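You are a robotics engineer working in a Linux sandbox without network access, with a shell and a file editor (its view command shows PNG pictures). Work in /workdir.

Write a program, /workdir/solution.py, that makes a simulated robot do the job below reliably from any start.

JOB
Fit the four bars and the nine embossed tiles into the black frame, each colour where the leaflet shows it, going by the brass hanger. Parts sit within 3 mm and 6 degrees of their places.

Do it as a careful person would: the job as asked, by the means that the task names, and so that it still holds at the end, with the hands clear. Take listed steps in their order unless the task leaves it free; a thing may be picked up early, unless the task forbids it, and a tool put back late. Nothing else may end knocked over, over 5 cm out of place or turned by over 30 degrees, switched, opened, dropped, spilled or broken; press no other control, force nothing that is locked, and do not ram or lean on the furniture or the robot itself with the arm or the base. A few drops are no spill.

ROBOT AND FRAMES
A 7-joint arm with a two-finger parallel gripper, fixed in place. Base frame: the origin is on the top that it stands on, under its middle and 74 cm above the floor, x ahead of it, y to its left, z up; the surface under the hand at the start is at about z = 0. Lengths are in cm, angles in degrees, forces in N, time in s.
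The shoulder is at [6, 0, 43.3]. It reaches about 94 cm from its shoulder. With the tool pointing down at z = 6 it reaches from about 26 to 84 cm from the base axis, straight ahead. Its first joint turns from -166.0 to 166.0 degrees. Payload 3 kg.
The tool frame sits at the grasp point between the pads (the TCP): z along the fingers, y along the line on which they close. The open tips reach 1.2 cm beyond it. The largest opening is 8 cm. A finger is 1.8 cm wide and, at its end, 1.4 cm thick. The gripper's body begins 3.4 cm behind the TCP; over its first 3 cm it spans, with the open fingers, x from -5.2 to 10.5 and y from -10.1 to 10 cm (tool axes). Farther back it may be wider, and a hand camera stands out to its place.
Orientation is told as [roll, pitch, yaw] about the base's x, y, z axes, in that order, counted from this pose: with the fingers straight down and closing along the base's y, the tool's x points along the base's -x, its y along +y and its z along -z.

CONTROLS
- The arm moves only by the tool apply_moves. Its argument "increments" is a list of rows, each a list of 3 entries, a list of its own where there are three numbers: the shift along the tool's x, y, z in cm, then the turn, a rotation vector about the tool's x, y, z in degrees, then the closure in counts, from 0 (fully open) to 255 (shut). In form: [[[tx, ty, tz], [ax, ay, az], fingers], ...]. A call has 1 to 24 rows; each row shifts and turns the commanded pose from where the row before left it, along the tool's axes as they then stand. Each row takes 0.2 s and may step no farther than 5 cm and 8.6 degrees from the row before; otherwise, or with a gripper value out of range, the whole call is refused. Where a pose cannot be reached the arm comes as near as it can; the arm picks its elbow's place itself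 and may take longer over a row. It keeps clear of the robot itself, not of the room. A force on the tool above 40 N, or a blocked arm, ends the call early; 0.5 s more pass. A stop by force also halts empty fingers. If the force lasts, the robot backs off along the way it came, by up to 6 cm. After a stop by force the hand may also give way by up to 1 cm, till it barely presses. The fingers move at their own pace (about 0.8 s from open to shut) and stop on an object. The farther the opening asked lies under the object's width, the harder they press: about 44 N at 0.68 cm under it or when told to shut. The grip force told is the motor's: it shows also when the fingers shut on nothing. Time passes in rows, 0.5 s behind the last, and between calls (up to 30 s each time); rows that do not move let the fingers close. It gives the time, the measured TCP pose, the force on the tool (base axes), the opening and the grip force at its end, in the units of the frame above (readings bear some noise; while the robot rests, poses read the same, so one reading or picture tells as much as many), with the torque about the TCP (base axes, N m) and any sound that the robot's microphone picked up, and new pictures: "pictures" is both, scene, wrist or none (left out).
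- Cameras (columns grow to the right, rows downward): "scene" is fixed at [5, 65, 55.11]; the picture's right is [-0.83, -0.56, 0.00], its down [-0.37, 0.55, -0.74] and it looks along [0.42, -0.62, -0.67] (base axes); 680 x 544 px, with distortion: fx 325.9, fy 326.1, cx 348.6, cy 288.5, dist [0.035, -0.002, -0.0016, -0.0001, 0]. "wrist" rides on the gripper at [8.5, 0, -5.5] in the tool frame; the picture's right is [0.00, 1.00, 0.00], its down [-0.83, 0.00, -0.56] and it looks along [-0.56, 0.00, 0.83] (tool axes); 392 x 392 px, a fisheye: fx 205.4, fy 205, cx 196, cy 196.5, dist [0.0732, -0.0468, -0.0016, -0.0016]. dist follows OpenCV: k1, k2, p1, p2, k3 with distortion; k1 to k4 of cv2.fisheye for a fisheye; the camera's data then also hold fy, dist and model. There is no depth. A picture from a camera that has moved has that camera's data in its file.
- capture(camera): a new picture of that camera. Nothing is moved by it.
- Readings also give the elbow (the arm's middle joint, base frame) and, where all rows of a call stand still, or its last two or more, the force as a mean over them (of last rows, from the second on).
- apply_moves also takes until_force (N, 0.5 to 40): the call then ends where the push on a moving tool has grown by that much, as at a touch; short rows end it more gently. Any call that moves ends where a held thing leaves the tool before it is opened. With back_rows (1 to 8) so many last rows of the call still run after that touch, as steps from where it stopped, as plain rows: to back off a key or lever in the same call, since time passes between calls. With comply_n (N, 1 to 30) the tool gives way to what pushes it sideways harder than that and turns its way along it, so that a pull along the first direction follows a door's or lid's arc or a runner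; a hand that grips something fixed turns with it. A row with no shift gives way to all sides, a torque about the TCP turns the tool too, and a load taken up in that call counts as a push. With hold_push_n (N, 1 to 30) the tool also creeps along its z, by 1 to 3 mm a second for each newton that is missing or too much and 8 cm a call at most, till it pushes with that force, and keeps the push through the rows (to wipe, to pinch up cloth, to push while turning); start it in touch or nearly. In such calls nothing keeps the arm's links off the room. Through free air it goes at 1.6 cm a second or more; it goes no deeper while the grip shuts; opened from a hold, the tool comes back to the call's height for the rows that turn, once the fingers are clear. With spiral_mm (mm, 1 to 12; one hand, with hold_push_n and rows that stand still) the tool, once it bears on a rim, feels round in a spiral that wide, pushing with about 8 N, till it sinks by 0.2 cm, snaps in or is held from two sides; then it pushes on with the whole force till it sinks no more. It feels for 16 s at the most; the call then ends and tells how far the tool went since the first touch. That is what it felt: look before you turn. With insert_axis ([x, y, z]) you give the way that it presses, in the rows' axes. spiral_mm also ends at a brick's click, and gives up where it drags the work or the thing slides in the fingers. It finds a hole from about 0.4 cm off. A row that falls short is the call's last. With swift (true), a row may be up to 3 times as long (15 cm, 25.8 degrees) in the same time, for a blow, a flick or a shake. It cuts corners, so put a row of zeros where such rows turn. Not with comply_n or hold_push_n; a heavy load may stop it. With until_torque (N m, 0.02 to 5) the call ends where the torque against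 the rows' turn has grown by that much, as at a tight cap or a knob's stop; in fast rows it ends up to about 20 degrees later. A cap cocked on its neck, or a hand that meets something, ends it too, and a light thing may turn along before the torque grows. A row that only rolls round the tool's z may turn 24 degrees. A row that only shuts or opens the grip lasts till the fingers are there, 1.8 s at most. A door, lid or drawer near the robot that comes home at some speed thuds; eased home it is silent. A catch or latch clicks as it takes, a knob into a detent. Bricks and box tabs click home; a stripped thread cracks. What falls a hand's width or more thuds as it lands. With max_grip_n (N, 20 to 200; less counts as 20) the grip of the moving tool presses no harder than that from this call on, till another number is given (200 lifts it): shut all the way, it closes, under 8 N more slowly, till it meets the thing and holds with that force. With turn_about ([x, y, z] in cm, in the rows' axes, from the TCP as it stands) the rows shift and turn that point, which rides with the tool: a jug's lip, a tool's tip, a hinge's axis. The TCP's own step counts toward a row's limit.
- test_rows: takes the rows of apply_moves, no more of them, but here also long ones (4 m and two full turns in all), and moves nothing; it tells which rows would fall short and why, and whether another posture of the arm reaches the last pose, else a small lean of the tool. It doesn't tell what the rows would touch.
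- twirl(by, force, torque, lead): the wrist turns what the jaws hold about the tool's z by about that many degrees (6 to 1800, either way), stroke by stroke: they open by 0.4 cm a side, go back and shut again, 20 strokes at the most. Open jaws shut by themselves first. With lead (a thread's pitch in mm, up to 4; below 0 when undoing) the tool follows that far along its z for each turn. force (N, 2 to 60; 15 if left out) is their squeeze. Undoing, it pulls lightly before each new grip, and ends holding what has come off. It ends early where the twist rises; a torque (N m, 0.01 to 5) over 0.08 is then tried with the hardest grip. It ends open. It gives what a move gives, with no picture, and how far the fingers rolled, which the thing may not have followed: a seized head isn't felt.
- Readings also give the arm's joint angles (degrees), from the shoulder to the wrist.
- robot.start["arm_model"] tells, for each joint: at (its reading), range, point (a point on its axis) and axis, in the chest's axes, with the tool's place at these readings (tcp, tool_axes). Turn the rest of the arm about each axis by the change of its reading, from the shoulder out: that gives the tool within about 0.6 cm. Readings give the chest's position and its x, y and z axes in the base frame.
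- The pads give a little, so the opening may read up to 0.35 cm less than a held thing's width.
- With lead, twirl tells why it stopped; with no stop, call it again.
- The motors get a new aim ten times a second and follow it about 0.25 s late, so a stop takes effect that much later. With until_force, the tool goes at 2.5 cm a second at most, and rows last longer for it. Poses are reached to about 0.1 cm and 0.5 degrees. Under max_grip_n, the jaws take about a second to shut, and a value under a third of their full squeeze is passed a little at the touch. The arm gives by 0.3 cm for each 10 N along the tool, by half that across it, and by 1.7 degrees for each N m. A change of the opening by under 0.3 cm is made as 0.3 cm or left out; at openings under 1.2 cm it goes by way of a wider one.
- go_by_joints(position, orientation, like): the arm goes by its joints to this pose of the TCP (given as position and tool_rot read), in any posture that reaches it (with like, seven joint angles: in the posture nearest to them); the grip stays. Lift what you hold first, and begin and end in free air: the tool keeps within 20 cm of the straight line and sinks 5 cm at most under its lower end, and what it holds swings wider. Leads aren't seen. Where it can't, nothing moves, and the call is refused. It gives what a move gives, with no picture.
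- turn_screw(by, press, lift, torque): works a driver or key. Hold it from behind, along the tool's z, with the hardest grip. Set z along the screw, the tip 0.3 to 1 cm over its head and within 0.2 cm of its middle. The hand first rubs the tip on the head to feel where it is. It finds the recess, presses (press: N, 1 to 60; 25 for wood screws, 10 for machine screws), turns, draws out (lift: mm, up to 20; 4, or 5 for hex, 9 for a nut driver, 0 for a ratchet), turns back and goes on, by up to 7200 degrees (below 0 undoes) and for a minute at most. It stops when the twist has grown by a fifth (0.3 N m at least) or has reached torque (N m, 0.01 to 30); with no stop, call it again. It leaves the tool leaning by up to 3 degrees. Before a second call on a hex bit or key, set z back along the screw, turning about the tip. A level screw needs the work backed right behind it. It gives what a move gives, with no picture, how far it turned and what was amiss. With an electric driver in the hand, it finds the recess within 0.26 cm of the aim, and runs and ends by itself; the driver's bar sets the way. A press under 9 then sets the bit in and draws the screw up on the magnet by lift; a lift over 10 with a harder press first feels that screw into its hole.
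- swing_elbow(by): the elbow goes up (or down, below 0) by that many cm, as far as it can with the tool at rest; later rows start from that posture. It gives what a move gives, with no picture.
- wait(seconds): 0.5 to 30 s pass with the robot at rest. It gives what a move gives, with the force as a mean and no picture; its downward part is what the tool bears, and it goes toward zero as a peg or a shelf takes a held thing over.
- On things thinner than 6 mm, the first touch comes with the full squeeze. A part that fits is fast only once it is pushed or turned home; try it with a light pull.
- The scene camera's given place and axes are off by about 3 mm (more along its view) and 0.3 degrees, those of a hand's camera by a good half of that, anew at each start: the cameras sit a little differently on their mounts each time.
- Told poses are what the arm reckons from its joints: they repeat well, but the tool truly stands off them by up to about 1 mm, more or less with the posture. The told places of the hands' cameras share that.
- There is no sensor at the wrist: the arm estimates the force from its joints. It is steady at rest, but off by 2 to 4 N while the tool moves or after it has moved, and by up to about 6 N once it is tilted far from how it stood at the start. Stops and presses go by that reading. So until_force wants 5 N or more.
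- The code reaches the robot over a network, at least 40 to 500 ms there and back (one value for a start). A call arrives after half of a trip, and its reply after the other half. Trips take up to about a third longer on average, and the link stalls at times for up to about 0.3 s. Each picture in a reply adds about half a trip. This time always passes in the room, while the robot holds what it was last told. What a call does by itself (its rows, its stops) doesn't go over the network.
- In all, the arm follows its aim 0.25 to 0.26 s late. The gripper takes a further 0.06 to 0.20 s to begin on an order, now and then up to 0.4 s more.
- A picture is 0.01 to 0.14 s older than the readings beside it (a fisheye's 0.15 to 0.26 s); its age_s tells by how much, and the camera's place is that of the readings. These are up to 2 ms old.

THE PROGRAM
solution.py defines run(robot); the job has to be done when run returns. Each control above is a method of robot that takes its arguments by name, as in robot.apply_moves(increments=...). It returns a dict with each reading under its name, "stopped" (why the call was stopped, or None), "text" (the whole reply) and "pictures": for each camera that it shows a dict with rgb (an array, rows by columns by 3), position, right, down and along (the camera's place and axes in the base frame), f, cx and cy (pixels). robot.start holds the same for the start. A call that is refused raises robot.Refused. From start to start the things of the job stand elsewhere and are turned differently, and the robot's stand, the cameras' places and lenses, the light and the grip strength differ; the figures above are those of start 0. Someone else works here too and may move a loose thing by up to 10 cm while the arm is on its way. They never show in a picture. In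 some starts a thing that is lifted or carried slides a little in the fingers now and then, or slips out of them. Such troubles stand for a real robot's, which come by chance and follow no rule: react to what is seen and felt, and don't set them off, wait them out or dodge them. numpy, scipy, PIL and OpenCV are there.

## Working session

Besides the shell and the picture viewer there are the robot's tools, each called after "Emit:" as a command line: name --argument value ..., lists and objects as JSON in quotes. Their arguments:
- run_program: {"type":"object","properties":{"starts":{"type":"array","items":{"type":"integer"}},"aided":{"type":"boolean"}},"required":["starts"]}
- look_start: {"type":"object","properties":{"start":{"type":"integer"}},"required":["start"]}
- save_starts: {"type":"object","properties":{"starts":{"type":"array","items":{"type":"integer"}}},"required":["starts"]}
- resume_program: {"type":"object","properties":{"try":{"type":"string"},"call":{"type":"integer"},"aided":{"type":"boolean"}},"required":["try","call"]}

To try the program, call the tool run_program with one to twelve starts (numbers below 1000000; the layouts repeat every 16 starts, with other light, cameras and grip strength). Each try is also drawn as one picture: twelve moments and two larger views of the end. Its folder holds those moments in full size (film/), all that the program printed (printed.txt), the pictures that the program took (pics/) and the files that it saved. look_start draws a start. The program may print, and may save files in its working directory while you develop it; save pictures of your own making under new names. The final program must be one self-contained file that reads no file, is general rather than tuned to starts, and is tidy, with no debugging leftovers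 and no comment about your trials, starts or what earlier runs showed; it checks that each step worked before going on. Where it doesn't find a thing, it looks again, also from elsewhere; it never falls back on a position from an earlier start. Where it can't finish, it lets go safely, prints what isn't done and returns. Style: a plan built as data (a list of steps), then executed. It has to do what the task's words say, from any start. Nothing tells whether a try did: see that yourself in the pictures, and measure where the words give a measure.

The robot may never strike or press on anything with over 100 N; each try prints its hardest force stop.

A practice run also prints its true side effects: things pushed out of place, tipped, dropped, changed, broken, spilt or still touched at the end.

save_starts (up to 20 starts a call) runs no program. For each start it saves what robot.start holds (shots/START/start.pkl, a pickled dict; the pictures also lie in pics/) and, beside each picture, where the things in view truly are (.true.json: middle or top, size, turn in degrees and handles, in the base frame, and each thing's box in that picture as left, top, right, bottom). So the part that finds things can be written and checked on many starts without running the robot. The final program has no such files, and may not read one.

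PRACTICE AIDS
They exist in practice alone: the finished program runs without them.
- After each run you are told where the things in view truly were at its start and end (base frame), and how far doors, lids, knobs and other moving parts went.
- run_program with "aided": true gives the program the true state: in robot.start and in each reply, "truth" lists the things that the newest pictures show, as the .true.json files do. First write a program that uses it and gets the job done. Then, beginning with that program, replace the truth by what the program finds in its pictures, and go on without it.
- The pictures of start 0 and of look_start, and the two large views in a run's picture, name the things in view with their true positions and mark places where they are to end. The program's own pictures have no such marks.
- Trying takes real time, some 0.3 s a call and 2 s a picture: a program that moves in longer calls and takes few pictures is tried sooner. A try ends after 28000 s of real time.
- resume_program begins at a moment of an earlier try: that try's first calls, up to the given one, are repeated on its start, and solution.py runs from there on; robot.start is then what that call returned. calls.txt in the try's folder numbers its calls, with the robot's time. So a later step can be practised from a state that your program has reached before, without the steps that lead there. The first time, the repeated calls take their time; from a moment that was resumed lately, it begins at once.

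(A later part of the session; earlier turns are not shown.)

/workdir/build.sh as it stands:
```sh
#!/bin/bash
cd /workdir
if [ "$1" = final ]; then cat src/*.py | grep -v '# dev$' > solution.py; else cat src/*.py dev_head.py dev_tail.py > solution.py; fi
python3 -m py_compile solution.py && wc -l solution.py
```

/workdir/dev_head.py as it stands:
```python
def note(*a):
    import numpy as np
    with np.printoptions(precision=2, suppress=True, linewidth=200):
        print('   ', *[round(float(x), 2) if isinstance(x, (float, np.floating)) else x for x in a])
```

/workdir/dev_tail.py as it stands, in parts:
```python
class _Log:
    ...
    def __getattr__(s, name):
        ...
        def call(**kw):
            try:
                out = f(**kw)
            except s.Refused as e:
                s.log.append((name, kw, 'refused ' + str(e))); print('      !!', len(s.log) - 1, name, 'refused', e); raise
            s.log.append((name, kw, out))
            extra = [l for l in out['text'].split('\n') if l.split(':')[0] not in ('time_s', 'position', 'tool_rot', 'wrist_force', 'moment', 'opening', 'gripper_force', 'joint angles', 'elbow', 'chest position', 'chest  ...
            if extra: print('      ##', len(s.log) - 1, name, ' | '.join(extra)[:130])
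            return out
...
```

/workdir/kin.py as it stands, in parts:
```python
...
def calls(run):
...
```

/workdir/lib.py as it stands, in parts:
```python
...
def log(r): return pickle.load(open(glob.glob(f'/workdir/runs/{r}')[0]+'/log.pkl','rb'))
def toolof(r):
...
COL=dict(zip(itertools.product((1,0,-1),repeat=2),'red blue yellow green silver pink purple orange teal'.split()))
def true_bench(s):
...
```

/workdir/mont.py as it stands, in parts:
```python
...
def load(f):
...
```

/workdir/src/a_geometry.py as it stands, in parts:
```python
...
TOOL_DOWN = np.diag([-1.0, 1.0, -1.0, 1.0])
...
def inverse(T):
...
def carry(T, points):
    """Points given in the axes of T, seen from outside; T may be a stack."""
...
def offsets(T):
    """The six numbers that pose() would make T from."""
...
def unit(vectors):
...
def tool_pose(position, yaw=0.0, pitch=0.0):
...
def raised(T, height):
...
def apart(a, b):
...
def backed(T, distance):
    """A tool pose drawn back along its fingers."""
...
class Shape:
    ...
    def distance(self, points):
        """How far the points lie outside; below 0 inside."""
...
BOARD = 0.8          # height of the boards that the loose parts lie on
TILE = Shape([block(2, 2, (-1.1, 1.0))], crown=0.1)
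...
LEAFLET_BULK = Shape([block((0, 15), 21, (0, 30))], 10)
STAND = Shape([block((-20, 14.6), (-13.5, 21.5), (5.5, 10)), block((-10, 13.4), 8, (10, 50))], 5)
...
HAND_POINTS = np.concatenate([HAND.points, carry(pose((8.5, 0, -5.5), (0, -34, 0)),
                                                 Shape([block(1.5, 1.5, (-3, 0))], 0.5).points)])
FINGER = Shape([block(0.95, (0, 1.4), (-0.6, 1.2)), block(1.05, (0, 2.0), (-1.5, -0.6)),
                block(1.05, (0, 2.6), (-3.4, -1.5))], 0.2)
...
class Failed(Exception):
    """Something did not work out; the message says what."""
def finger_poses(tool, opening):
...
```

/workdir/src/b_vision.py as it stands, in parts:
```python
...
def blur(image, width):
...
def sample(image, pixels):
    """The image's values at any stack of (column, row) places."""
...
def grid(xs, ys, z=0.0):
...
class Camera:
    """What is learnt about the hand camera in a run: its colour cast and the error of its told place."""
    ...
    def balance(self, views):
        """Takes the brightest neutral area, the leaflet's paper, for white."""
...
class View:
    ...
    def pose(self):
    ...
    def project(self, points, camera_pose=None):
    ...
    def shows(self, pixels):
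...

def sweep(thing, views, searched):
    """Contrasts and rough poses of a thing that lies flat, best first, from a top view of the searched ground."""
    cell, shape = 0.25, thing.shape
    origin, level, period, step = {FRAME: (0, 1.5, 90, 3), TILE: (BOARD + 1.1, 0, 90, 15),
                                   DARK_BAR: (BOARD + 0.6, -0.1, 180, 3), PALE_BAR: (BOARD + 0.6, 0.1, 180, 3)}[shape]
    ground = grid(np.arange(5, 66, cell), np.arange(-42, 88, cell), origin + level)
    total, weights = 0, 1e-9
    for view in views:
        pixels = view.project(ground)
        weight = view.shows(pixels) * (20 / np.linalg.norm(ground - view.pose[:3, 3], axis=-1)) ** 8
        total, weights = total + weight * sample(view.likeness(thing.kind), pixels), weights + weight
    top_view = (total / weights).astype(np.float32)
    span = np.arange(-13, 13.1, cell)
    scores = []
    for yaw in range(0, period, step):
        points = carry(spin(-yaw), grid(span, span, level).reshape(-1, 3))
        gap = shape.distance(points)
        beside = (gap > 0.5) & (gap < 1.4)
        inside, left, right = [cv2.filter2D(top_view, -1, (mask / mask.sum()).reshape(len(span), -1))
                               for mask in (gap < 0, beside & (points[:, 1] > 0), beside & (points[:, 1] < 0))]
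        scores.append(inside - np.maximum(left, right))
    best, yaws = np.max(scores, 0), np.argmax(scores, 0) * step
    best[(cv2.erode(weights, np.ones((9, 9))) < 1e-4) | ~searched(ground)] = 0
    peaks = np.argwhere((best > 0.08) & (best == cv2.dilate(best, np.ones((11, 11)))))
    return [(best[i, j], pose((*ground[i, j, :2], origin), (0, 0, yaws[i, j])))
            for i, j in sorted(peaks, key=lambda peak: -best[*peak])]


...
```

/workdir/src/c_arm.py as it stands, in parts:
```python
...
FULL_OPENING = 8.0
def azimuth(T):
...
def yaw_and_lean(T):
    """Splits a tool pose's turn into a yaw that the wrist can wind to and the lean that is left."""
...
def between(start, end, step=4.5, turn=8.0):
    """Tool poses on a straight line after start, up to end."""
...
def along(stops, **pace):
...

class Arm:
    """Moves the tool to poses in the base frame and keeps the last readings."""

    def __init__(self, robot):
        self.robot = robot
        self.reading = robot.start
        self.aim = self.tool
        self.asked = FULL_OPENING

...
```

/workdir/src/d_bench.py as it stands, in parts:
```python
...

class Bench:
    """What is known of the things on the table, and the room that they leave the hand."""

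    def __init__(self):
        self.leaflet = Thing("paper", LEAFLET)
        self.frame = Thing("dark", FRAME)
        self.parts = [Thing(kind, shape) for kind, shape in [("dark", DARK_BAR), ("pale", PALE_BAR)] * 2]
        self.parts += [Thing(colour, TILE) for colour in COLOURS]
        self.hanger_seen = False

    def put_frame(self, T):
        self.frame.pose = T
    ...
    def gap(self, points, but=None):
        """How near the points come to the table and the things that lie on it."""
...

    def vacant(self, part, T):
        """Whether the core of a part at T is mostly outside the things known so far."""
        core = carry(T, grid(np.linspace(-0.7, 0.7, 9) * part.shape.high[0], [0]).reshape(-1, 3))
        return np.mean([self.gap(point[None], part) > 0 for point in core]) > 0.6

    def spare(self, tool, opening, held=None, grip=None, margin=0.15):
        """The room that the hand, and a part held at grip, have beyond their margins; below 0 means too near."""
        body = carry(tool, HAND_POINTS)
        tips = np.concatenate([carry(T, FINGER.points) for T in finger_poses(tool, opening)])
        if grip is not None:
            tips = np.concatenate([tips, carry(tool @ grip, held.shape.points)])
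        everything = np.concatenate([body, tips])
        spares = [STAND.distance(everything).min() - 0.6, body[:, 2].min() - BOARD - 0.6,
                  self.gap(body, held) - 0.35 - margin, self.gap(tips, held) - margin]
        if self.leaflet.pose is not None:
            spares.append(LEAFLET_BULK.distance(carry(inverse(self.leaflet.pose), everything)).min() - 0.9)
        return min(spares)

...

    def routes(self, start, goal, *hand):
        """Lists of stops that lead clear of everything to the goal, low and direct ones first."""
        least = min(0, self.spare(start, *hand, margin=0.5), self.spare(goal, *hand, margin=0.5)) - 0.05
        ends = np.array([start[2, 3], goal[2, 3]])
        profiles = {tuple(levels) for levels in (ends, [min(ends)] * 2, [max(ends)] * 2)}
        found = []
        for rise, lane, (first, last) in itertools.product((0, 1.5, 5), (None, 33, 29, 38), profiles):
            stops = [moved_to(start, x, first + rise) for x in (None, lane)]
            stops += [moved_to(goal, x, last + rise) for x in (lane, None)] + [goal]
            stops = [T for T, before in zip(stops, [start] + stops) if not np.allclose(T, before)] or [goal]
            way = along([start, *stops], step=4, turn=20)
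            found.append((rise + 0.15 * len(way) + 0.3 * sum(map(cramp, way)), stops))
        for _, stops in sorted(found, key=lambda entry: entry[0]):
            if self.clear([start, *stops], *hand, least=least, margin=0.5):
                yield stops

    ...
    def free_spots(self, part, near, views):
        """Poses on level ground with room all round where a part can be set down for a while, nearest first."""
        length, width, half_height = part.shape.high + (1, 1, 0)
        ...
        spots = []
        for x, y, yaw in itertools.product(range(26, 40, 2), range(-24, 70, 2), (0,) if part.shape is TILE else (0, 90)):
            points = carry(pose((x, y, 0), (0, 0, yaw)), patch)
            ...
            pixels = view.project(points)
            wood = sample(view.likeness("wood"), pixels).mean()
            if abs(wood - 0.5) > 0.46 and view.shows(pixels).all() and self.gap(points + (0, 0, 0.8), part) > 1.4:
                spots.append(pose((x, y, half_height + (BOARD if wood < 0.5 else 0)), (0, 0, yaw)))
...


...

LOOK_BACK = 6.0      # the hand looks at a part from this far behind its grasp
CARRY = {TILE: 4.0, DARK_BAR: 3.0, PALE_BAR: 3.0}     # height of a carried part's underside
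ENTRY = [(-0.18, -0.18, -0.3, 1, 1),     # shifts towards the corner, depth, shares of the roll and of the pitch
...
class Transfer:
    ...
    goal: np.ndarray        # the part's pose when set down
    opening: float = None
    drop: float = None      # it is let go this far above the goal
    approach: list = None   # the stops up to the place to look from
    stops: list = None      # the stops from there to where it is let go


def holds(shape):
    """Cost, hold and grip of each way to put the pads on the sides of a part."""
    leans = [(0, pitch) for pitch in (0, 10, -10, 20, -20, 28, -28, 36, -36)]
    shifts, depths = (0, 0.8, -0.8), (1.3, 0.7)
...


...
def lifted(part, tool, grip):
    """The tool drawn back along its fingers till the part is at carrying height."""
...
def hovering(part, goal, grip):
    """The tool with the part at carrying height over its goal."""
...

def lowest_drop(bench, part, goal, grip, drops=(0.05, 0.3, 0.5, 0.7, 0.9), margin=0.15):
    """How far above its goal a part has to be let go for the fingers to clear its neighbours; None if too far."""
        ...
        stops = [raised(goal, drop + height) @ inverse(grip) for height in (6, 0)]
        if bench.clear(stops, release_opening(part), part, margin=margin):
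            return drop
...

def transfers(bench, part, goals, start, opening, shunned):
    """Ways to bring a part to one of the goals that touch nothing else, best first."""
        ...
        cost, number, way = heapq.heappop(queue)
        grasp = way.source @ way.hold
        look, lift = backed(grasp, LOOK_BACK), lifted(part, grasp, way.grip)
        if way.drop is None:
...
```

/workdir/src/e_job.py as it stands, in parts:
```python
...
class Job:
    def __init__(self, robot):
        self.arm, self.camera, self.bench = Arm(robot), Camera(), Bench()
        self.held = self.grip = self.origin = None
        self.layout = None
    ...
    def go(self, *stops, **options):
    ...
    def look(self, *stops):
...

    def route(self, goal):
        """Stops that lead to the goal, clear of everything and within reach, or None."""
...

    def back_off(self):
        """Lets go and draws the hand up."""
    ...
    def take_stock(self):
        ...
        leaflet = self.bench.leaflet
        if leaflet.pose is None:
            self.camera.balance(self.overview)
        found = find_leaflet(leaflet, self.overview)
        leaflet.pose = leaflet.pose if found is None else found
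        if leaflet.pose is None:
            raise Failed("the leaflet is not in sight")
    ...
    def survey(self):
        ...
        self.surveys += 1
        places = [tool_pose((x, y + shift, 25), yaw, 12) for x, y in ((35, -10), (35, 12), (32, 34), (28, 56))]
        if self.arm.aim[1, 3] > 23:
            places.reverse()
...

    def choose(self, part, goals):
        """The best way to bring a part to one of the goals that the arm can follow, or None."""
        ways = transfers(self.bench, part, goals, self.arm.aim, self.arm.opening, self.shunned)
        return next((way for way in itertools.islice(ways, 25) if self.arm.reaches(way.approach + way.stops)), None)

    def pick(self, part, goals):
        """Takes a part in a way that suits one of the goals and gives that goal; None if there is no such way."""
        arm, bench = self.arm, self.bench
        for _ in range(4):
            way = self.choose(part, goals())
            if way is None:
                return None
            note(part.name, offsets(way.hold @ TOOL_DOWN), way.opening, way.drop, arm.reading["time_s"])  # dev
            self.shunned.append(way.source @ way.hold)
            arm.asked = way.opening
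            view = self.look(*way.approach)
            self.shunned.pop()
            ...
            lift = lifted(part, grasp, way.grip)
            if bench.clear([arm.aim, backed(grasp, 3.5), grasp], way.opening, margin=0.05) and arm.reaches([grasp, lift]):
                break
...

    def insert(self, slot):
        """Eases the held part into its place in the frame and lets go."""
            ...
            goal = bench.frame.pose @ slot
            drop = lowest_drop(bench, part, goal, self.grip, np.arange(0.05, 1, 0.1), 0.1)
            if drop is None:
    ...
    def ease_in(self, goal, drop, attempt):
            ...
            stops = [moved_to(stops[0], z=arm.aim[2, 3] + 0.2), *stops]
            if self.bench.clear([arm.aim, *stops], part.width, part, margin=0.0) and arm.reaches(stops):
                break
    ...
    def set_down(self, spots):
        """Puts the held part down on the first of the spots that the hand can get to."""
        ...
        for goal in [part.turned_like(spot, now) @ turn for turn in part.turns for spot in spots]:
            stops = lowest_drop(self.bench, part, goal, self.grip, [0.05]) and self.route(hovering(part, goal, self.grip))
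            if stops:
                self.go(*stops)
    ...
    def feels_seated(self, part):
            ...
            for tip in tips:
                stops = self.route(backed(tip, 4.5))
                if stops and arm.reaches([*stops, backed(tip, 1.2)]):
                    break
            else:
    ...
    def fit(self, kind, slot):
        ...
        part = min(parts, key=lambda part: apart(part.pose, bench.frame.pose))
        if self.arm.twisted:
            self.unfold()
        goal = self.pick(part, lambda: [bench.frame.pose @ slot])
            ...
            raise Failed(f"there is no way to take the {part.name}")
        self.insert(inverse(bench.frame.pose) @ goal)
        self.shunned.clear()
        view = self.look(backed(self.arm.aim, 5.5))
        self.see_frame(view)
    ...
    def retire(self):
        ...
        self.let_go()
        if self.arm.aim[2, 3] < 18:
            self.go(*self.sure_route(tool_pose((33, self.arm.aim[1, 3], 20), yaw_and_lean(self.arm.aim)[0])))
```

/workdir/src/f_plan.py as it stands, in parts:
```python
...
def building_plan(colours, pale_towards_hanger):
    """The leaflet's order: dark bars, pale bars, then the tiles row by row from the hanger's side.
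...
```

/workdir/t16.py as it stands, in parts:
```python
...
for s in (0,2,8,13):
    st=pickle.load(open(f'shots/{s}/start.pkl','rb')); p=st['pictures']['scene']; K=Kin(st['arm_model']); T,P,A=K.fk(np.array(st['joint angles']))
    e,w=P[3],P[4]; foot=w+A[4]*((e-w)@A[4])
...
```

```bash
cd /workdir && cp -r src src_v12 && python3 - <<'E'
import re
def sub(f,a,b,n=1):
    s=open(f).read(); assert s.count(a)>=1,(f,a); assert n==0 or s.count(a)==n,(f,a,s.count(a)); open(f,'w').write(s.replace(a,b))
sub('src/b_vision.py','''def sweep(thing''','''def table_ends(views):
    """How far to the right and to the left the table's wood is seen to reach; beyond that are the walls."""
    ys, wooden = np.arange(-70, 120, 0.5), []
    for view in views:
        pixels = view.project(grid(np.arange(26, 42), ys))
        red, _, blue = np.log(sample(blur(view.raw, 1), pixels) + 0.02).T
        warmth, seen = np.median(red - blue, 1), view.shows(pixels).mean(0) > 0.7
        wooden.extend(ys[seen & (warmth > np.percentile(warmth[seen], 90) - 0.17)])
    return min(wooden), max(wooden)


def sweep(thing''')
s=open('src/c_arm.py').read()
head=s[:s.index('class Arm:')]
open('src/c_arm.py','w').write(head+'''class Linkage:
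    """The arm's joints. Postures come in stacks, each a row of seven angles."""

    END_MARGINS = np.array([10, 10, 90, 2, 15, 5, 8])

    def __init__(self, start):
        model, chest = start["arm_model"], np.array(start["chest position"])
        self.known, (self.low, self.high) = np.array(model["at"]), np.transpose(model["range"])
        self.points, self.axes = (model["point"] + chest)[:, None], unit(np.array(model["axis"]))[:, None]
        self.tool = pose(model["tcp"] + chest, Rotation.from_matrix(np.transpose(model["tool_axes"])).as_rotvec(degrees=True))
        self.twists = np.zeros((7, 4, 4))
        self.twists[:, :3, :3] = np.cross(np.eye(3), self.axes)
        self.twists[:, :3, 3] = np.cross(self.points, self.axes)[:, 0]

    def lay_out(self, postures):
        """For each posture: the tool's pose, and a point on each joint's axis and its direction."""
        change = np.radians(postures - self.known)[..., None, None]
        turns = np.eye(4) + np.sin(change) * self.twists + (1 - np.cos(change)) * self.twists @ self.twists
        chain = np.stack(list(itertools.accumulate(turns.swapaxes(0, 1), np.matmul)), 1)
        axes = self.axes @ chain[..., :3, :3].swapaxes(-1, -2)
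        return chain[:, -1] @ self.tool, carry(chain, self.points)[:, :, 0], axes[:, :, 0]

    def slopes(self, postures):
        """The tool's poses, and how they shift and turn with each joint."""
        tools, points, axes = self.lay_out(postures)
        return tools, np.concatenate([np.radians(np.cross(axes, tools[:, None, :3, 3] - points)), axes], -1).swapaxes(1, 2)

    def follow(self, postures, poses):
        """The postures at each of the poses, if the arm gets from one to the next by the least joint motion."""
        for T in poses:
            for _ in range(2):
                tools, slopes = self.slopes(postures)
                misses = np.hstack([(T - tools)[:, :3, 3], offsets(T @ inverse(tools))[:, 3:]])
                postures = postures + (np.linalg.pinv(slopes) @ misses[..., None])[..., 0]
            yield postures

    def kindred(self, posture, doubt):
        """A posture and two that differ from it by some degrees with the tool in the same place."""
        return posture + np.outer((0, doubt, -doubt), np.linalg.svd(self.slopes(posture[None])[1][0])[2][-1])

    def plain(self, T):
        """The posture for a tool pose with the elbow high and the wrist straight."""
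        way = azimuth(T)
        rough = np.array([[way, 10, 0, 150, 0, 20, way - yaw_and_lean(T)[0]]])
        return list(self.follow(rough, between(self.lay_out(rough)[0][0], T)))[-1][0]

    def ease(self, postures):
        """By how many degrees the joints keep off their ends, beyond a margin."""
        return (np.minimum(postures - self.low, self.high - postures) - self.END_MARGINS).min()

    def knuckles(self, postures):
        """The middles of balls that stand for the elbow and the wrist."""
        _, points, axes = self.lay_out(postures)
        return np.concatenate([points[:, joint] + aside * axes[:, joint]
                               for joint, aside in ((3, -5.5), (3, 5.5), (5, 0), (5, 7.5))])


class Arm:
    """Moves the tool to poses in the base frame and keeps the last readings."""

    KNUCKLE = 8.0       # the radius of elbow and wrist, with a margin

    def __init__(self, robot, room):
        self.robot, self.room = robot, room     # room tells how near some points come to the walls and the leaflet
        self.reading = robot.start
        self.linkage = Linkage(robot.start)
        self.aim = self.tool
        self.asked = FULL_OPENING

    @property
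    def tool(self):
        T = pose(self.reading["position"])
        T[:3, :3] = Rotation.from_euler("xyz", self.reading["tool_rot"], degrees=True).as_matrix()
        return T @ TOOL_DOWN

    @property
    def opening(self):
        return self.reading["opening"]

    @property
    def posture(self):
        return np.array(self.reading["joint angles"])

    @property
    def twisted(self):
        """Whether the elbow or the wrist has swung far to one side, from where less is in reach."""
        return abs(self.posture[2]) > 25 or abs(self.posture[4]) > 45

    def holds(self, part):
        return abs(self.opening - part.width + 0.1) < 0.35

    def rows(self, poses):
        closure = int(round(255 * (1 - self.asked / FULL_OPENING)))
        steps = [offsets(inverse(a) @ b).tolist() for a, b in zip([self.aim] + poses, poses)]
        return [[step[:3], step[3:], closure] for step in steps]

    def link_room(self, postures):
        return self.room(self.linkage.knuckles(postures)) - self.KNUCKLE

    def at_ease(self, stops, slack=0.0):
        """Whether the joints will keep off their ends and the links off the room, or at least get no nearer."""
        poses = along([self.aim, *stops])
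        forecast = self.linkage.follow(self.linkage.kindred(self.posture, min(len(poses) / 3, 7)), [self.aim, *poses])
        spares = (np.array([self.linkage.ease(postures), self.link_room(postures)]) for postures in forecast)
        least = np.minimum(next(spares) - 0.2, -slack)
        return all((spare >= least).all() for spare in spares)

    def reaches(self, stops, slack=0.0):
        if not self.at_ease(stops, slack):
            return False
        try:
            answer = self.robot.test_rows(increments=self.rows(along([self.aim, *stops], step=25, turn=60)))
        except self.robot.Refused:
            return False
        return "fall short" not in answer["text"]

    def move(self, *stops, step=4.5, turn=8.0, rest=0, picture=False, **guards):
        """Goes through the stops and rests for some rows; tells whether it got there."""
        poses = along([self.aim, *stops], step=step, turn=turn)
        poses += (poses[-1:] or [self.aim]) * rest
        size = 14 if step > 4 else 24
        while poses:
            batch, poses = poses[:size], poses[size:]
            extra = {"pictures": "wrist"} if picture and not poses else {}
            self.reading = self.robot.apply_moves(increments=self.rows(batch), **guards, **extra)
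            self.aim = batch[-1]
            if self.reading["stopped"] or "out of reach" in self.reading["text"]:
                self.aim = self.tool
                return False
            if poses and not self.at_ease(poses[:size], 1.8):
                note("off the forecast", np.round(self.posture))  # dev
                return False
        if apart(self.aim, self.tool) > 0.2:
            self.aim = self.tool
        return True

    def grip(self, opening):
        self.asked = opening
        self.move(rest=1)
        self.move(rest=2)

    def swing(self, goal, passable):
        """Goes by the joints to the plain posture at the goal, if all on the way is passable; tells whether it did."""
        postures = np.linspace(self.posture, self.linkage.plain(goal), 30)
        if (self.link_room(postures) < min(self.link_room(postures[:1]) - 0.2, 0)
                or not all(map(passable, self.linkage.lay_out(postures)[0]))):
            return False
        turn = Rotation.from_matrix((goal @ TOOL_DOWN)[:3, :3]).as_euler("xyz", degrees=True)
        try:
            self.reading = self.robot.go_by_joints(position=goal[:3, 3].tolist(), orientation=turn.tolist(),
                                                   like=postures[-1].tolist())
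        except self.robot.Refused:
            return False
        self.aim = self.tool
        return not self.reading["stopped"]
''')

f='src/d_bench.py'
sub(f,'''class Bench:''','''@dataclass(frozen=True)
class Margins:
    tips: float     # between the fingers, or a part in them, and what lies on the table
    body: float     # between all else


SWINGING, TRAVELLING, PLANNED, LEAST = Margins(1.2, 1.4), Margins(0.5, 0.9), Margins(0.15, 0.9), Margins(0.05, 0.35)


class Bench:''')
sub(f,'''        self.hanger_seen = False
''','''        self.hanger_seen = False
        self.ends = (-np.inf, np.inf)       # the y of the walls to the right and left
''')
s=open(f).read(); a=s.index('    def spare(self'); b=s.index('    def routes(')
open(f,'w').write(s[:a]+'''    def room(self, points):
        """How near the points come to the walls and the leaflet."""
        nearest = min(points[:, 1].min() - self.ends[0], self.ends[1] - points[:, 1].max())
        if self.leaflet.pose is not None:
            nearest = min(nearest, LEAFLET_BULK.distance(carry(inverse(self.leaflet.pose), points)).min())
        return nearest - 0.4

    def spare(self, tool, opening, held=None, grip=None, margins=PLANNED):
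        """The room that the hand, and a part held at grip, have beyond their margins; below 0 means too near."""
        body = carry(tool, HAND_POINTS)
        tips = np.concatenate([carry(T, FINGER.points) for T in finger_poses(tool, opening)])
        if grip is not None:
            tips = np.concatenate([tips, carry(tool @ grip, held.shape.points)])
        everything = np.concatenate([body, tips])
        berth = min(self.room(everything), STAND.distance(everything).min(), self.gap(body, held), body[:, 2].min() - BOARD)
        return min(berth - margins.body, self.gap(tips, held) - margins.tips)

    def clear(self, stops, *hand, least=0.0, margins=PLANNED):
        return all(self.spare(T, *hand, margins=margins) >= least for T in reversed(along(stops, step=2, turn=10)))

'''+s[b:])
sub(f,"least = min(0, self.spare(start, *hand, margin=0.5), self.spare(goal, *hand, margin=0.5)) - 0.05","least = max(min(0, *[self.spare(T, *hand, margins=TRAVELLING) for T in (start, goal)]), -0.55)\n        least = min(least, self.spare(start, *hand, margins=TRAVELLING)) - 0.05")
sub(f,"least=least, margin=0.5","least=least, margins=TRAVELLING")
sub(f,"for x, y, yaw in itertools.product(range(26, 40, 2), range(-24, 70, 2), (0,) if part.shape is TILE else (0, 90)):",
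      "ys = np.arange(self.ends[0] + 20, self.ends[1] - 20, 2)\n        for x, y, yaw in itertools.product(range(26, 40, 2), ys, (0,) if part.shape is TILE else (0, 90)):")
sub(f,'''    opening: float = None
    drop: float = None      # it is let go this far above the goal
    approach: list = None   # the stops up to the place to look from
    stops: list = None      # the stops from there to where it is let go
''','''    opening: float = None
    drop: float = None      # it is let go this far above the goal
''')
sub(f,"drops=(0.05, 0.3, 0.5, 0.7, 0.9), margin=0.15):","drops=(0.05, 0.3, 0.5, 0.7, 0.9), margins=PLANNED):")
sub(f,"part, margin=margin):","part, margins=margins):")
sub(f,"def transfers(bench, part, goals, start, opening, shunned):","def transfers(bench, part, goals, start, shunned):")
s=open(f).read(); a=s.index('        grasp = way.source @ way.hold\n        look, lift')
open(f,'w').write(s[:a]+'''        if way.drop is not None:
            yield way
            continue
        grasp = way.source @ way.hold
        if grasp.tobytes() not in widths:
            widths[grasp.tobytes()] = next((part.width + play for play in (1.4, 0.8)
                                            if bench.clear([backed(grasp, LOOK_BACK), grasp], part.width + play)), None)
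        way.opening = widths[grasp.tobytes()]
        way.drop = way.opening and lowest_drop(bench, part, way.goal, way.grip)
        if way.drop:
            heapq.heappush(queue, (cost + 2 * way.drop + 2 * (part.width + 1.4 - way.opening), number, way))
''')

f='src/e_job.py'
sub(f,"        self.arm, self.camera, self.bench = Arm(robot), Camera(), Bench()\n","        self.camera, self.bench = Camera(), Bench()\n        self.arm = Arm(robot, self.bench.room)\n")
s=open(f).read(); a=s.index('    def route(self, goal):'); b=s.index('    def back_off(self):')
open(f,'w').write(s[:a]+'''    def route(self, goal, hand=None, before=(), after=(), slack=0.0):
        """Stops that lead to the goal, clear of everything and within reach along with those before and after; or None."""
        routes = self.bench.routes([self.arm.aim, *before][-1], goal, *(hand or self.hand))
        return next((stops for stops in itertools.islice(routes, 5)
                     if self.arm.reaches([*before, *stops, *after], slack)), None)

    def sure_route(self, goal):
        stops = self.route(goal) or self.route(goal, slack=1)
        if stops is None:
            self.unfold()
            stops = self.route(goal, slack=1)
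        if stops is None:
            raise Failed("no clear way for the hand")
        return stops

    def unfold(self):
        """Takes the hand up into free air and the arm into its plain posture; tells whether that could be done."""
        arm = self.arm

        def passable(T):
            return self.bench.spare(T, *self.hand, margins=SWINGING) >= least

        for rise in (0, 2, 2, 2):
            stops = [raised(arm.aim, rise)] if rise else []
            if stops and not (self.bench.clear([arm.aim, *stops], *self.hand, margins=LEAST) and arm.move(*stops, step=1)):
                break
            least = min(self.bench.spare(arm.aim, *self.hand, margins=SWINGING) - 0.1, 0)
            y = np.clip(arm.aim[1, 3], 10, 45)
            for (x, z), yaw in itertools.product(((38, 19), (37, 24)), (yaw_and_lean(arm.aim)[0], 60, 0)):
                if arm.swing(tool_pose((x, y, z), np.clip(yaw, -45, 180)), passable):
                    note("unfolded", rise, np.round(arm.posture))  # dev
                    return True
        note("not unfolded", np.round(arm.posture))  # dev
        return False

'''+s[b:])
sub(f,'''        if leaflet.pose is None:
            self.camera.balance(self.overview)
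''','''        if leaflet.pose is None:
            self.camera.balance(self.overview)
            self.bench.ends = table_ends(self.overview)
            note("ends", self.bench.ends)  # dev
''')
sub(f,'''        places = [tool_pose((x, y + shift, 25), yaw, 12) for x, y in ((35, -10), (35, 12), (32, 34), (28, 56))]
''','''        right, left = self.bench.ends
        places = [tool_pose((x, np.clip(y + shift, right + 17, left - 17), 25), yaw, 12)
                  for x, y in ((35, -8), (35, 12), (32, 34), (28, 54))]
''')
s=open(f).read(); a=s.index('    def choose(self'); b=s.index('    def pick(self')
open(f,'w').write(s[:a]+'''    def choose(self, part, goals):
        """The best way to bring a part to one of the goals that the arm can follow, and the stops up to the part."""
        approaches = {}
        for way in itertools.islice(transfers(self.bench, part, goals, self.arm.aim, self.shunned), 80):
            grasp = way.source @ way.hold
            lift, release = lifted(part, grasp, way.grip), raised(way.goal, way.drop) @ inverse(way.grip)
            if grasp.tobytes() not in approaches:
                approaches[grasp.tobytes()] = self.route(backed(grasp, LOOK_BACK), (max(self.arm.opening, way.opening),),
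                                                         after=[grasp, lift])
            approach = approaches[grasp.tobytes()]
            if approach and self.route(hovering(part, way.goal, way.grip), (part.width, part, way.grip),
                                       [*approach, grasp, lift], [release, backed(release, LOOK_AFTER)]):
                return way, approach
        return None, None

'''+s[b:])
sub(f,"            way = self.choose(part, goals())\n","            way, approach = self.choose(part, goals())\n")
sub(f,"self.look(*way.approach)","self.look(*approach)")
sub(f,"way.opening, margin=0.05) and arm.reaches([grasp, lift]):","way.opening, margins=LEAST) and arm.reaches([grasp, lift], 1):")
sub(f,"np.arange(0.05, 1, 0.1), 0.1)","np.arange(0.1, 1.05, 0.1), LEAST)")
sub(f,"part.width, part, margin=0.0) and arm.reaches(stops):","part.width, part, least=-0.05, margins=LEAST) and arm.reaches(stops, 1.5):")
sub(f,'''                stops = self.route(backed(tip, 4.5))
                if stops and arm.reaches([*stops, backed(tip, 1.2)]):
''','''                stops = self.route(backed(tip, 4.5), after=[backed(tip, 1.2)], slack=1)
                if stops:
''')
sub(f,"backed(self.arm.aim, 5.5)","backed(self.arm.aim, LOOK_AFTER)")
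sub(f,'''        if self.arm.aim[2, 3] < 18:
            self.go(*self.sure_route(tool_pose((33, self.arm.aim[1, 3], 20), yaw_and_lean(self.arm.aim)[0])))
''','''        if self.arm.aim[2, 3] < 18 and not self.unfold():
            raise Failed("no clear way for the hand")
''')
sub('src/d_bench.py','''LOOK_BACK = 6.0      # the hand looks at a part from this far behind its grasp
''','''LOOK_BACK = 6.0      # the hand looks at a part from this far behind its grasp,
LOOK_AFTER = 5.5     # and from this far behind where it has let it go
''')
E
cat > t17.py <<'E'
# forecast check on logs
from kin import *
for run in sys.argv[1:]:
    K,C=calls(run); Lk=Linkage(log(run)[0][2]); E=[]; t0=time.time(); n=0
    for i,q0,P,q1 in C:
        F=list(Lk.follow(q0[None],P)); n+=len(P); ease=min(Lk.ease(f) for f in F); e=abs(F[-1][0]-q1).max()
        if ease>-1.5 and len(P)>5: E.append(e)
        if ease>-1.5 and e>6: print(run[4:],i,len(P),q0.round(),q1.round(),(F[-1][0]-q1).round())
    print(run,len(E),np.percentile(E,[50,75,90,100]),(time.time()-t0)/n*1000,'ms')
E
export OMP_NUM_THREADS=1; python3 t17.py 012_start0 012_start2 012_start13; cat t6.py
```

```text
start0 212 24 [ 28.  26.   9. 149.  20.  24.  17.] [-11.  25.   2. 161. -73.  -1. -92.] [ 6. -0. -5.  1.  6. -2. -4.]
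start0 363 3 [ 41.  16.  -4. 169. -14.  -5. -75.] [ 27.  -4.  10. 168.   3.  16. -93.] [-13.   0.  14.  -0.   3.  -0.  -2.]
012_start0 68 [0.8  1.6  2.77 6.06] 0.3146269570099064 ms
start2 202 19 [ 42.  31.   1. 141.  -9.   9. -44.] [ -26.   25.   -3.  166. -119.    3.  -82.] [ 5.  1. -2. -2. -9. -2. 11.]
start2 210 16 [ -35.   33.    5.  162. -129.    8.  -73.] [  10.   44.   33.  133.  -47.   24. -105.] [ 39.  -9. -28.   3.  63.  -7. -45.]
start2 223 9 [   8.   40.   35.  135.  -44.   25. -106.] [   4.   26.   15.  160. -131.    9.  -23.] [ 7. -0. -5. -1. -4. -3.  6.]
start2 231 7 [   1.   33.   17.  157. -135.   13.  -20.] [ 22.  34.   7. 144. -73.   4. -86.] [11. -1. -9.  2. 13. -5. -9.]
012_start2 75 [ 0.46  1.23  2.8  62.79] 0.32338074275425505 ms
start13 232 3 [ 86.  26. -28. 166.  20.   8. -50.] [ 94.  -5. -72. 172. -27.  11. -39.] [-14.  -1.  10.   1. -11.  -1.   7.]
start13 295 2 [ -38.   21.   -4.  167. -103.    6. -119.] [ -63.   30.   14.  161. -146.   13.  -88.] [ 6. -0. -3. -1. -3. -2.  6.]
start13 338 14 [ -73.   34.   36.  158. -109.   20.  -22.] [-63. -16.  40. 163.   3.  38. -47.] [-19.  -8.  23.  -1.  18.   2. -13.]
start13 363 23 [ 39.  37.  33. 102.  -9.  48.  93.] [-12.  26. -22. 167. -40. -15.   7.] [ 2. -0. -3. -1. -7.  1.  6.]
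start13 398 24 [ 85.  68. -54. 160. 117.  58.  14.] [ 122.   82.  -56.  159.  120.   70. -129.] [5. 6. 1. 1. 3. 7. 3.]
start13 478 14 [  -9.   33.   38.  174.   48.  -27. -109.] [ -76.   22.   22.  169.   15.    8. -164.] [ 4. -1. -1. -1.  8.  1. -6.]
start13 505 3 [ -31.   39.   -0.  144.   -8.   -3. -175.] [ -31.   32.    1.  147.   -1.    0. -180.] [-1.  0.  0. -0. -7.  0.  5.]
start13 523 15 [ 44.  17.  -2. 162.  65.   1. -50.] [  27.   15.   13.  171.   33.   -6. -109.] [-3.  1.  4. -1.  8. -0. -7.]
012_start13 100 [ 0.93  1.96  3.55 23.06] 0.32637702435845334 ms
from lib import *
for s in map(int,sys.argv[1:]):
    b=true_bench(s); start=tool_pose((33,15,8)); out=[]; t0=time.time()
    for st in make_plan(COL,True):
        p=next((p for p in b.parts if p.kind==st.kind and p.slot is None and p.pose is not None),None)
        if p is None: out.append(st.kind[:3]+' ?'); continue
        r=next(transfers(b,p,[b.frame.pose@st.slot],start,4.7),None)
        if r is None: out.append(f'{st.kind[:3]} NONE {p.pose[:2,3]}')
        else:
            w=r[0]; o=offsets(w.hold@TOOL_DOWN); start=raised(r[1][-1],5); tip=(w.hold@pose((0,0,1.2)))[:3,3]
            if abs(o[3:]).max()>1 or abs(tip[0])>.1 or w.opening<p.width+1: out.append(f'{st.kind[:3]} r{o[3]:.0f} p{o[4]:.0f} x{tip[0]:.1f} o{w.opening:.1f} d{w.drop}')
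        p.slot=st.slot; b.put_frame(b.frame.pose)
    print(s,f'{time.time()-t0:.0f}s',' | '.join(out))
```

```bash
cd /workdir && cat > t6.py <<'E'
from lib import *
import os
ENDS={0:-41,1:-36,2:-26.5,3:-36,4:-40.5,5:-26,9:-26,13:-46,8:-25}
class Fake:
    Refused=KeyError
    def __init__(s,st): s.start=st; s.L=Linkage(st); s.q=np.array(st['joint angles']); s.T=toolof(st); s.o=8; s.t=0; s.Q=[]
    def read(s):
        return {'position':s.T[:3,3].tolist(),'tool_rot':Rotation.from_matrix((s.T@TOOL_DOWN)[:3,:3]).as_euler('xyz',degrees=True).tolist(),'joint angles':s.q.tolist(),'opening':s.o,'stopped':None,'text':'','time_s':s.t}
    def test_rows(s,**k): return {'text':''}
    def apply_moves(s,increments,**k):
        for sh,tu,c in increments:
            s.T=s.T@pose(sh,tu); s.q=next(s.L.follow(s.q[None],[s.T]))[0]; s.o=8*(1-c/255); s.Q.append(s.q)
        return s.read()
    def go_by_joints(s,position,orientation,like):
        s.q=np.array(like); s.T=s.L.lay_out(s.q[None])[0][0]; return s.read()
note=lambda *a:None
import lib; lib.note=note
if os.environ.get('J5'): Linkage.END_MARGINS[4]=164-int(os.environ['J5'])
for s in map(int,sys.argv[1:]):
    st=pickle.load(open(f'shots/{s}/start.pkl','rb')); R=Fake(st); j=Job(R); b=true_bench(s); j.bench=b; j.arm.room=b.room
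    r=ENDS.get(s,b.frame.pose[1,3]-58); b.ends=(r,r+120); out=[]; t0=time.time(); nu=0
    j.go(tool_pose((35,12,25),0,12)); j.go(tool_pose((36,20,17)))
    plan=building_plan(COL,True)
    for rnd in range(2):
      for stp in plan:
        kind,slot=stp.details
        if any(p.slot is slot for p in b.parts): continue
        p=next((p for p in b.parts if p.kind==kind and p.slot is None and p.pose is not None),None)
        if p is None: out.append(kind[:3]+' ?'); continue
        if j.arm.twisted: nu+=1; j.unfold() or out.append('NOUNFOLD')
        w,ap=j.choose(p,[b.frame.pose@slot])
        if w is None: out.append('U' if j.unfold() else 'NOUNFOLD'); w,ap=j.choose(p,[b.frame.pose@slot])
        if w is None: out.append(f'{kind[:3]} NONE {p.pose[:2,3]}'); continue
        o=offsets(w.hold@TOOL_DOWN); tip=(w.hold@pose((0,0,1.2)))[:3,3]; R.Q=[]
        g=w.source@w.hold; j.arm.asked=w.opening; j.go(*ap,g,lifted(p,g,w.grip)); j.held,j.grip,p.pose=p,w.grip,None
        rel=raised(w.goal,w.drop)@inverse(w.grip)
        j.go(*j.sure_route(hovering(p,w.goal,w.grip)),rel,backed(rel,LOOK_AFTER)); j.held=j.grip=None; Q=np.array(R.Q)
        if abs(o[3:]).max()>1 or abs(tip[0])>.1 or w.opening<p.width+1 or abs(Q[:,4]).max()>60:
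            out.append(f"{kind[:3]} "+' '.join(t for t,c in ((f'r{o[3]:.0f}',abs(o[3])>1),(f'p{o[4]:.0f}',abs(o[4])>1),(f'x{tip[0]:.1f}',abs(tip[0])>.1),('narrow',w.opening<p.width+1),(f'd{w.drop}',w.drop>.6),(f'j5 {abs(Q[:,4]).max():.0f}',abs(Q[:,4]).max()>60)) if c))
        p.slot=slot; b.put_frame(b.frame.pose)
    print(s,f'{time.time()-t0:.0f}s u{nu}',' | '.join(out),flush=True)
E
export OMP_NUM_THREADS=1; (J5=80 python3 t6.py 0 1 2 3 4 5 6 7 > o1.txt 2>&1 & J5=80 python3 t6.py 8 9 10 11 12 13 14 15 > o2.txt 2>&1; wait); cat o1.txt o2.txt
```

```text
0 17s u1 blu p10 j5 65 | gre p28 | pin p28 | tea p28 | ora p10 d0.9 j5 64
1 26s u3 dar j5 65 | pal p20 x5.4 | yel p10 | blu p20 | gre p-28 j5 78 | pin p-28 | pur p20 | tea p36
2 26s u0 yel p20 | gre p36 | pin p28 | pur p20 | tea p28
3 19s u4 dar j5 60 | red j5 61 | blu p-10 j5 67 | gre p20 | pin p36 | pur p10 | tea p28 | ora d0.9 j5 70
4 16s u2 blu p10 | gre p-28 j5 66 | pin p-28 | pur p-20 | tea p36
5 36s u5 yel p-20 | blu j5 65 | gre p-28 | pin p-20 | pur p28 j5 67 | tea p36 j5 61
6 28s u3 pal p-10 | yel p28 | gre p36 | pin p-20 | pur p-10 | tea p36 j5 75
7 19s u2 dar x5.4 | yel p10 | gre p-28 | pin p-10 | pur p-10 | tea p-20 | ora p-10 d0.9 j5 68
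8 15s u0 gre p28 | pin p28 | pur p10 | tea p28
9 18s u2 dar j5 71 | yel p10 | gre p28 | pin p28 | tea p36
10 34s u3 dar j5 76 | yel p10 narrow | blu p20 | gre p28 | pin p-28 | sil p-10 d0.9 j5 66 | pur p20 | tea p36
11 19s u2 blu p10 x-0.8 j5 60 | gre p-10 | pin p28 narrow | tea p20
12 22s u2 blu p10 | gre p36 | pin p36 | sil p10 d0.9 | pur p20 | tea p36
13 92s u3 pal p10 | blu p10 | gre p10 d0.9 | U | pin NONE [22.6 -8.2] | U | pur NONE [ 29.  -13.3] | tea p28 | ora p10 d0.9 | U | pin NONE [22.6 -8.2] | U | pur NONE [ 29.  -13.3]
14 30s u4 dar j5 61 | dar p10 | pal j5 66 | yel p20 j5 74 | blu p10 | U | gre p-28 x-0.8 | U | pin NONE [17.1  7.2] | pur p-20 | U | tea NONE [17.3 -0.4] | U | pin NONE [17.1  7.2] | U | tea NONE [17.3 -0.4]
15 15s u1 blu p20 | gre p28 | pin p36 | pur p10 | tea p36
```

```bash
cd /workdir && export OMP_NUM_THREADS=1; (J5=149 python3 t6.py 13 > o1.txt 2>&1 & J5=149 python3 t6.py 14 > o2.txt 2>&1; wait); cat o1.txt o2.txt; cat > t18.py <<'E'
from lib import *
st=pickle.load(open('shots/14/start.pkl','rb')); L=Linkage(st); b=true_bench(14); b.ends=(-40,80)
print(offsets(b.frame.pose),[(p.kind,offsets(p.pose)[[0,1,2,5]]) for p in b.parts[4:]])
for kind in ('pink','teal'):
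    p=[p for p in b.parts if p.kind==kind][0]
    for turn in p.turns:
        for c,h,g in holds(TILE):
            G=p.pose@turn@h
            if G[0,2]<-.3 and abs((h@pose((0,0,1.2)))[0,3])<.1:
                print(kind,offsets(G@TOOL_DOWN),'spare %.2f %.2f %.2f'%(b.spare(G,5.4),b.spare(G,4.8),STAND.distance(carry(G,HAND_POINTS)).min()),L.plain(G).round(),L.plain(backed(G,6)).round())
E
python3 t18.py
```

```text
Traceback (most recent call last):
  File "/workdir/t6.py", line 35, in <module>
    g=w.source@w.hold; j.arm.asked=w.opening; j.go(*ap,g,lifted(p,g,w.grip)); j.held,j.grip,p.pose=p,w.grip,None
                                              ~~~~^^^^^^^^^^^^^^^^^^^^^^^^^^
  File "<string>", line 997, in go
lib.Failed: the arm fell short
14 20s u5 dar j5 61 | dar p10 | pal j5 66 | yel p10 j5 98 | blu p10 | U | gre p-28 x-0.8 | U | pin NONE [17.1  7.2] | pur p10 j5 117 | U | tea NONE [17.3 -0.4] | U | pin NONE [17.1  7.2] | U | tea NONE [17.3 -0.4]
[26.95 26.53  0.    0.    0.    6.  ] [('red', array([ 35.2,  -5.5,   1.9, -71. ])), ('orange', array([ 37.4, -16.4,   1.5,  38. ])), ('yellow', array([ 25.8, -14.7,   1.8, 163. ])), ('green', array([ 17.5,  -8. ,   1.9, -89. ])), ('teal', array([ 17.3,  -0.4,   1.9, -89. ])), ('blue', array([ 26.7,  10.3,   1.9, -57. ])), ('purple', array([ 24.9,  -0.3,   1.9, -89. ])), ('pink', array([ 17.1,   7.2,   1.9, -89. ])), ('silver', array([ 34.4,  10.2,   1.9, -35. ]))]
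pink [17.51  7.21  3.15 -0.17 20.    0.99] spare -3.34 -3.34 -2.44 [  5.  43.  16. 173.  18. -16.   2.] [  4.  22.  24. 177.  36.   1.  -8.]
pink [17.66  7.21  3.21 -0.24 28.    0.98] spare -3.31 -3.31 -2.41 [  6.  39.  16. 170.  24.  -1.  -4.] [ 12.  20.  12. 173.  26.  15.  -4.]
pink [17.81  7.21  3.23 -0.31 36.    0.97] spare -1.63 -1.63 -0.73 [ 11.  37.  11. 166.  24.  13.  -5.] [ 13.  23.   6. 167.  20.  26.  -2.]
pink [  17.51    7.21    3.15  -31.09   -0.27 -176.3 ] spare -0.89 -0.89 0.01 [   5.   43.   16.  173.   18.  -16. -178.] [   4.   22.   24.  177.   36.    1. -188.]
pink [  17.66    7.21    3.21  -43.31   -0.38 -173.71] spare -0.85 -0.85 1.05 [   6.   39.   16.  170.   24.   -1. -184.] [  12.   21.   12.  173.   26.   15. -184.]
pink [  17.81    7.21    3.23  -55.33   -0.48 -170.29] spare -1.02 -1.02 2.23 [  11.   37.   11.  166.   24.   13. -185.] [  13.   23.    6.  167.   19.   26. -182.]
teal [17.71 -0.39  3.15 -0.17 20.    0.99] spare -4.68 -4.68 -3.78 [  1.  42.  -2. 175.  -2. -18.  -0.] [  1.  20.  -3. 181.  -3.  -1.   1.]
teal [17.86 -0.39  3.21 -0.24 28.    0.98] spare -3.19 -3.19 -2.29 [  1.  39.  -2. 172.  -2.  -2.   0.] [  0.  20.  -1. 175.  -3.  13.   1.]
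teal [18.01 -0.39  3.23 -0.31 36.    0.97] spare -1.46 -1.46 -0.56 [  0.  37.  -1. 168.  -2.  11.   1.] [ -0.  23.  -1. 168.  -2.  25.   0.]
teal [  17.71   -0.39    3.15  -31.09   -0.27 -176.3 ] spare -0.87 -0.87 0.03 [   1.   42.   -2.  175.   -2.  -18. -180.] [   1.   20.   -3.  181.   -3.   -1. -179.]
teal [  17.86   -0.39    3.21  -43.31   -0.38 -173.71] spare 0.34 0.25 1.24 [   1.   39.   -2.  172.   -2.   -2. -180.] [   0.   20.   -1.  175.   -3.   13. -179.]
teal [  18.01   -0.39    3.23  -55.33   -0.48 -170.29] spare -0.43 -0.43 2.42 [   0.   37.   -1.  168.   -2.   11. -179.] [  -0.   23.   -1.  168.   -2.   25. -180.]
```

```bash
cd /workdir && python3 - <<'E'
def sub(f,a,b,n=1):
    s=open(f).read(); assert s.count(a)>=1,(f,a); assert n==0 or s.count(a)==n,(f,a,s.count(a)); open(f,'w').write(s.replace(a,b))
f='src/c_arm.py'
sub(f,"END_MARGINS = np.array([10, 10, 90, 2, 15, 5, 8])","END_MARGINS = np.array([10, 10, 90, 1.3, 80, 4, 8])")
s=open(f).read(); a=s.index('    def kindred('); b=s.index('    def ease(')
open(f,'w').write(s[:a]+'''    def swivelled(self, posture, by):
        """Postures that differ from one by so many degrees, with the tool staying about where it is."""
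        idle = np.linalg.svd(self.slopes(posture[None])[1][0])[2][-1]
        return posture + np.outer(by, idle * np.sign(idle[2]))

    def plain(self, T, swivel):
        """The posture for a tool pose with the elbow high, or swivelled from there to one side."""
        way = azimuth(T)
        postures = np.array([[way, 10, 0, 150, 0, 20, way - yaw_and_lean(T)[0]]])
        *_, postures = self.follow(postures, between(self.lay_out(postures)[0][0], T))
        for _ in range(6):
            postures = next(self.follow(self.swivelled(postures[0], [swivel / 6]), [T]))
        return postures[0]

'''+s[b:])
sub(f,"        forecast = self.linkage.follow(self.linkage.kindred(self.posture, min(len(poses) / 3, 7)), [self.aim, *poses])\n",
"        doubt = min(len(poses) / 3, 7)\n        forecast = self.linkage.follow(self.linkage.swivelled(self.posture, (-doubt, 0, doubt)), [self.aim, *poses])\n")
sub(f,"def swing(self, goal, passable):","def swing(self, goal, swivel, passable):")
sub(f,"self.linkage.plain(goal), 30)","self.linkage.plain(goal, swivel), 30)")
sub(f,"self.at_ease(poses[:size], 1.8)","self.at_ease(poses[:size], 1.3)")
f='src/e_job.py'
sub(f,"def unfold(self):","def unfold(self, swivel=0):")
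sub(f,"np.clip(yaw, -45, 180)), passable)","np.clip(yaw, -45, 180)), swivel, passable)")
sub('src/d_bench.py',"for pitch in (0, 10, -10, 20, -20, 28, -28, 36, -36)]","for pitch in (0, 10, -10, 19, -19, 26, -26, 31, -31, 36, -36)]")
sub('t6.py',"        if w is None: out.append('U' if j.unfold() else 'NOUNFOLD'); w,ap=j.choose(p,[b.frame.pose@slot])\n",
"        for sw in (0,-35,35,-65,65):\n            if w is None: out.append(f'U{sw}' if j.unfold(sw) else 'NOUNFOLD'); w,ap=j.choose(p,[b.frame.pose@slot])\n")
sub('t6.py',"for rnd in range(2):","for rnd in range(1):")
E
export OMP_NUM_THREADS=1; (python3 t6.py 13 > o1.txt 2>&1 & python3 t6.py 14 > o2.txt 2>&1; wait); cat o1.txt o2.txt
```

```text
13 57s u4 pal p10 | blu p10 | gre p10 d0.9 j5 73 | U0 | U-35 | U35 | U-65 | U65 | pin NONE [22.6 -8.2] | U0 | U-35 | pur p10 x0.8 d0.9 j5 68 | tea p26 | ora p10 d0.9
14 29s u4 dar j5 61 | dar p10 | pal j5 66 | yel p19 j5 75 | blu p10 | U0 | gre p-31 | pin p-31 | pur p-19 | U0 | U-35 | U35 | U-65 | U65 | tea NONE [17.3 -0.4]
```

```bash
cd /workdir && python3 - <<'E'
def sub(f,a,b,n=1):
    s=open(f).read(); assert s.count(a)>=1,(f,a); assert n==0 or s.count(a)==n,(f,a,s.count(a)); open(f,'w').write(s.replace(a,b))
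f='src/e_job.py'
s=open(f).read(); a=s.index('        if self.arm.twisted:\n            self.unfold()'); b=s.index('        self.insert(inverse(bench.frame.pose) @ goal)')
open(f,'w').write(s[:a]+'''        movable = [part, *bench.neighbours(part)[:2]]
        while (goal := self.take(part, lambda: [bench.frame.pose @ slot])) is None:
            shifted = next((other for other in movable if self.shift(other)), None)
            if shifted is None:
                self.shunned.clear()
                raise Failed(f"there is no way to take the {part.name}")
            movable = [] if shifted is part else [other for other in movable if other is not shifted]
'''+s[b:])
sub(f,'''    def insert(self, slot):''','''    def take(self, part, goals):
        """Like pick, but tries other postures of the arm where its joints are the hindrance."""
        if next(transfers(self.bench, part, goals(), self.arm.aim, self.shunned), None) is None:
            return None
        goal = None if self.arm.twisted else self.pick(part, goals)
        for swivel in (0, -35, 35, -60):
            if goal is None:
                self.unfold(swivel)
                goal = self.pick(part, goals)
        return goal

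    def shift(self, part):
        """Moves a loose part to free ground, where it is easier to take and in no one's way; tells whether it did."""
        note("staging", part.name)  # dev
        spot = self.take(part, lambda: self.bench.free_spots(part, part.pose, self.overview)[:9:4])
        if spot is not None:
            self.set_down([spot])
        return spot is not None

    def insert(self, slot):''')
sub(f,'''            stops = lowest_drop(self.bench, part, goal, self.grip, [0.05]) and self.route(hovering(part, goal, self.grip))
''','''            stops = (lowest_drop(self.bench, part, goal, self.grip, [0.05], LEAST)
                     and self.route(hovering(part, goal, self.grip), after=[goal @ inverse(self.grip)], slack=0.5))
''')
sub(f,"slack=1)","slack=0.7)",0)
sub(f,"arm.reaches([grasp, lift], 1)","arm.reaches([grasp, lift], 1.0)")
sub(f,"arm.reaches(stops, 1.5)","arm.reaches(stops, 1.2)")
f='src/d_bench.py'
sub(f,'''    def vacant(self''','''    def neighbours(self, part):
        """The loose parts within a hand's reach of a part, nearest first."""
        points = carry(part.pose, part.shape.points)
        gaps = {other: other.shape.distance(carry(inverse(other.pose), points)).min() for other in self.parts
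                if other is not part and other.pose is not None and other.slot is None}
        return sorted((other for other in gaps if gaps[other] < 4), key=gaps.get)

    def vacant(self''')
sub(f,"self.gap(points + (0, 0, 0.8), part) > 1.4:","self.gap(points + (0, 0, 0.8)) > 1.4:")
E
sed -i 's/if extra: print/extra = [l for l in extra if not l.startswith("stops so far")]\n            if extra: print/' dev_tail.py && ./build.sh
```

```text
1503 solution.py
```

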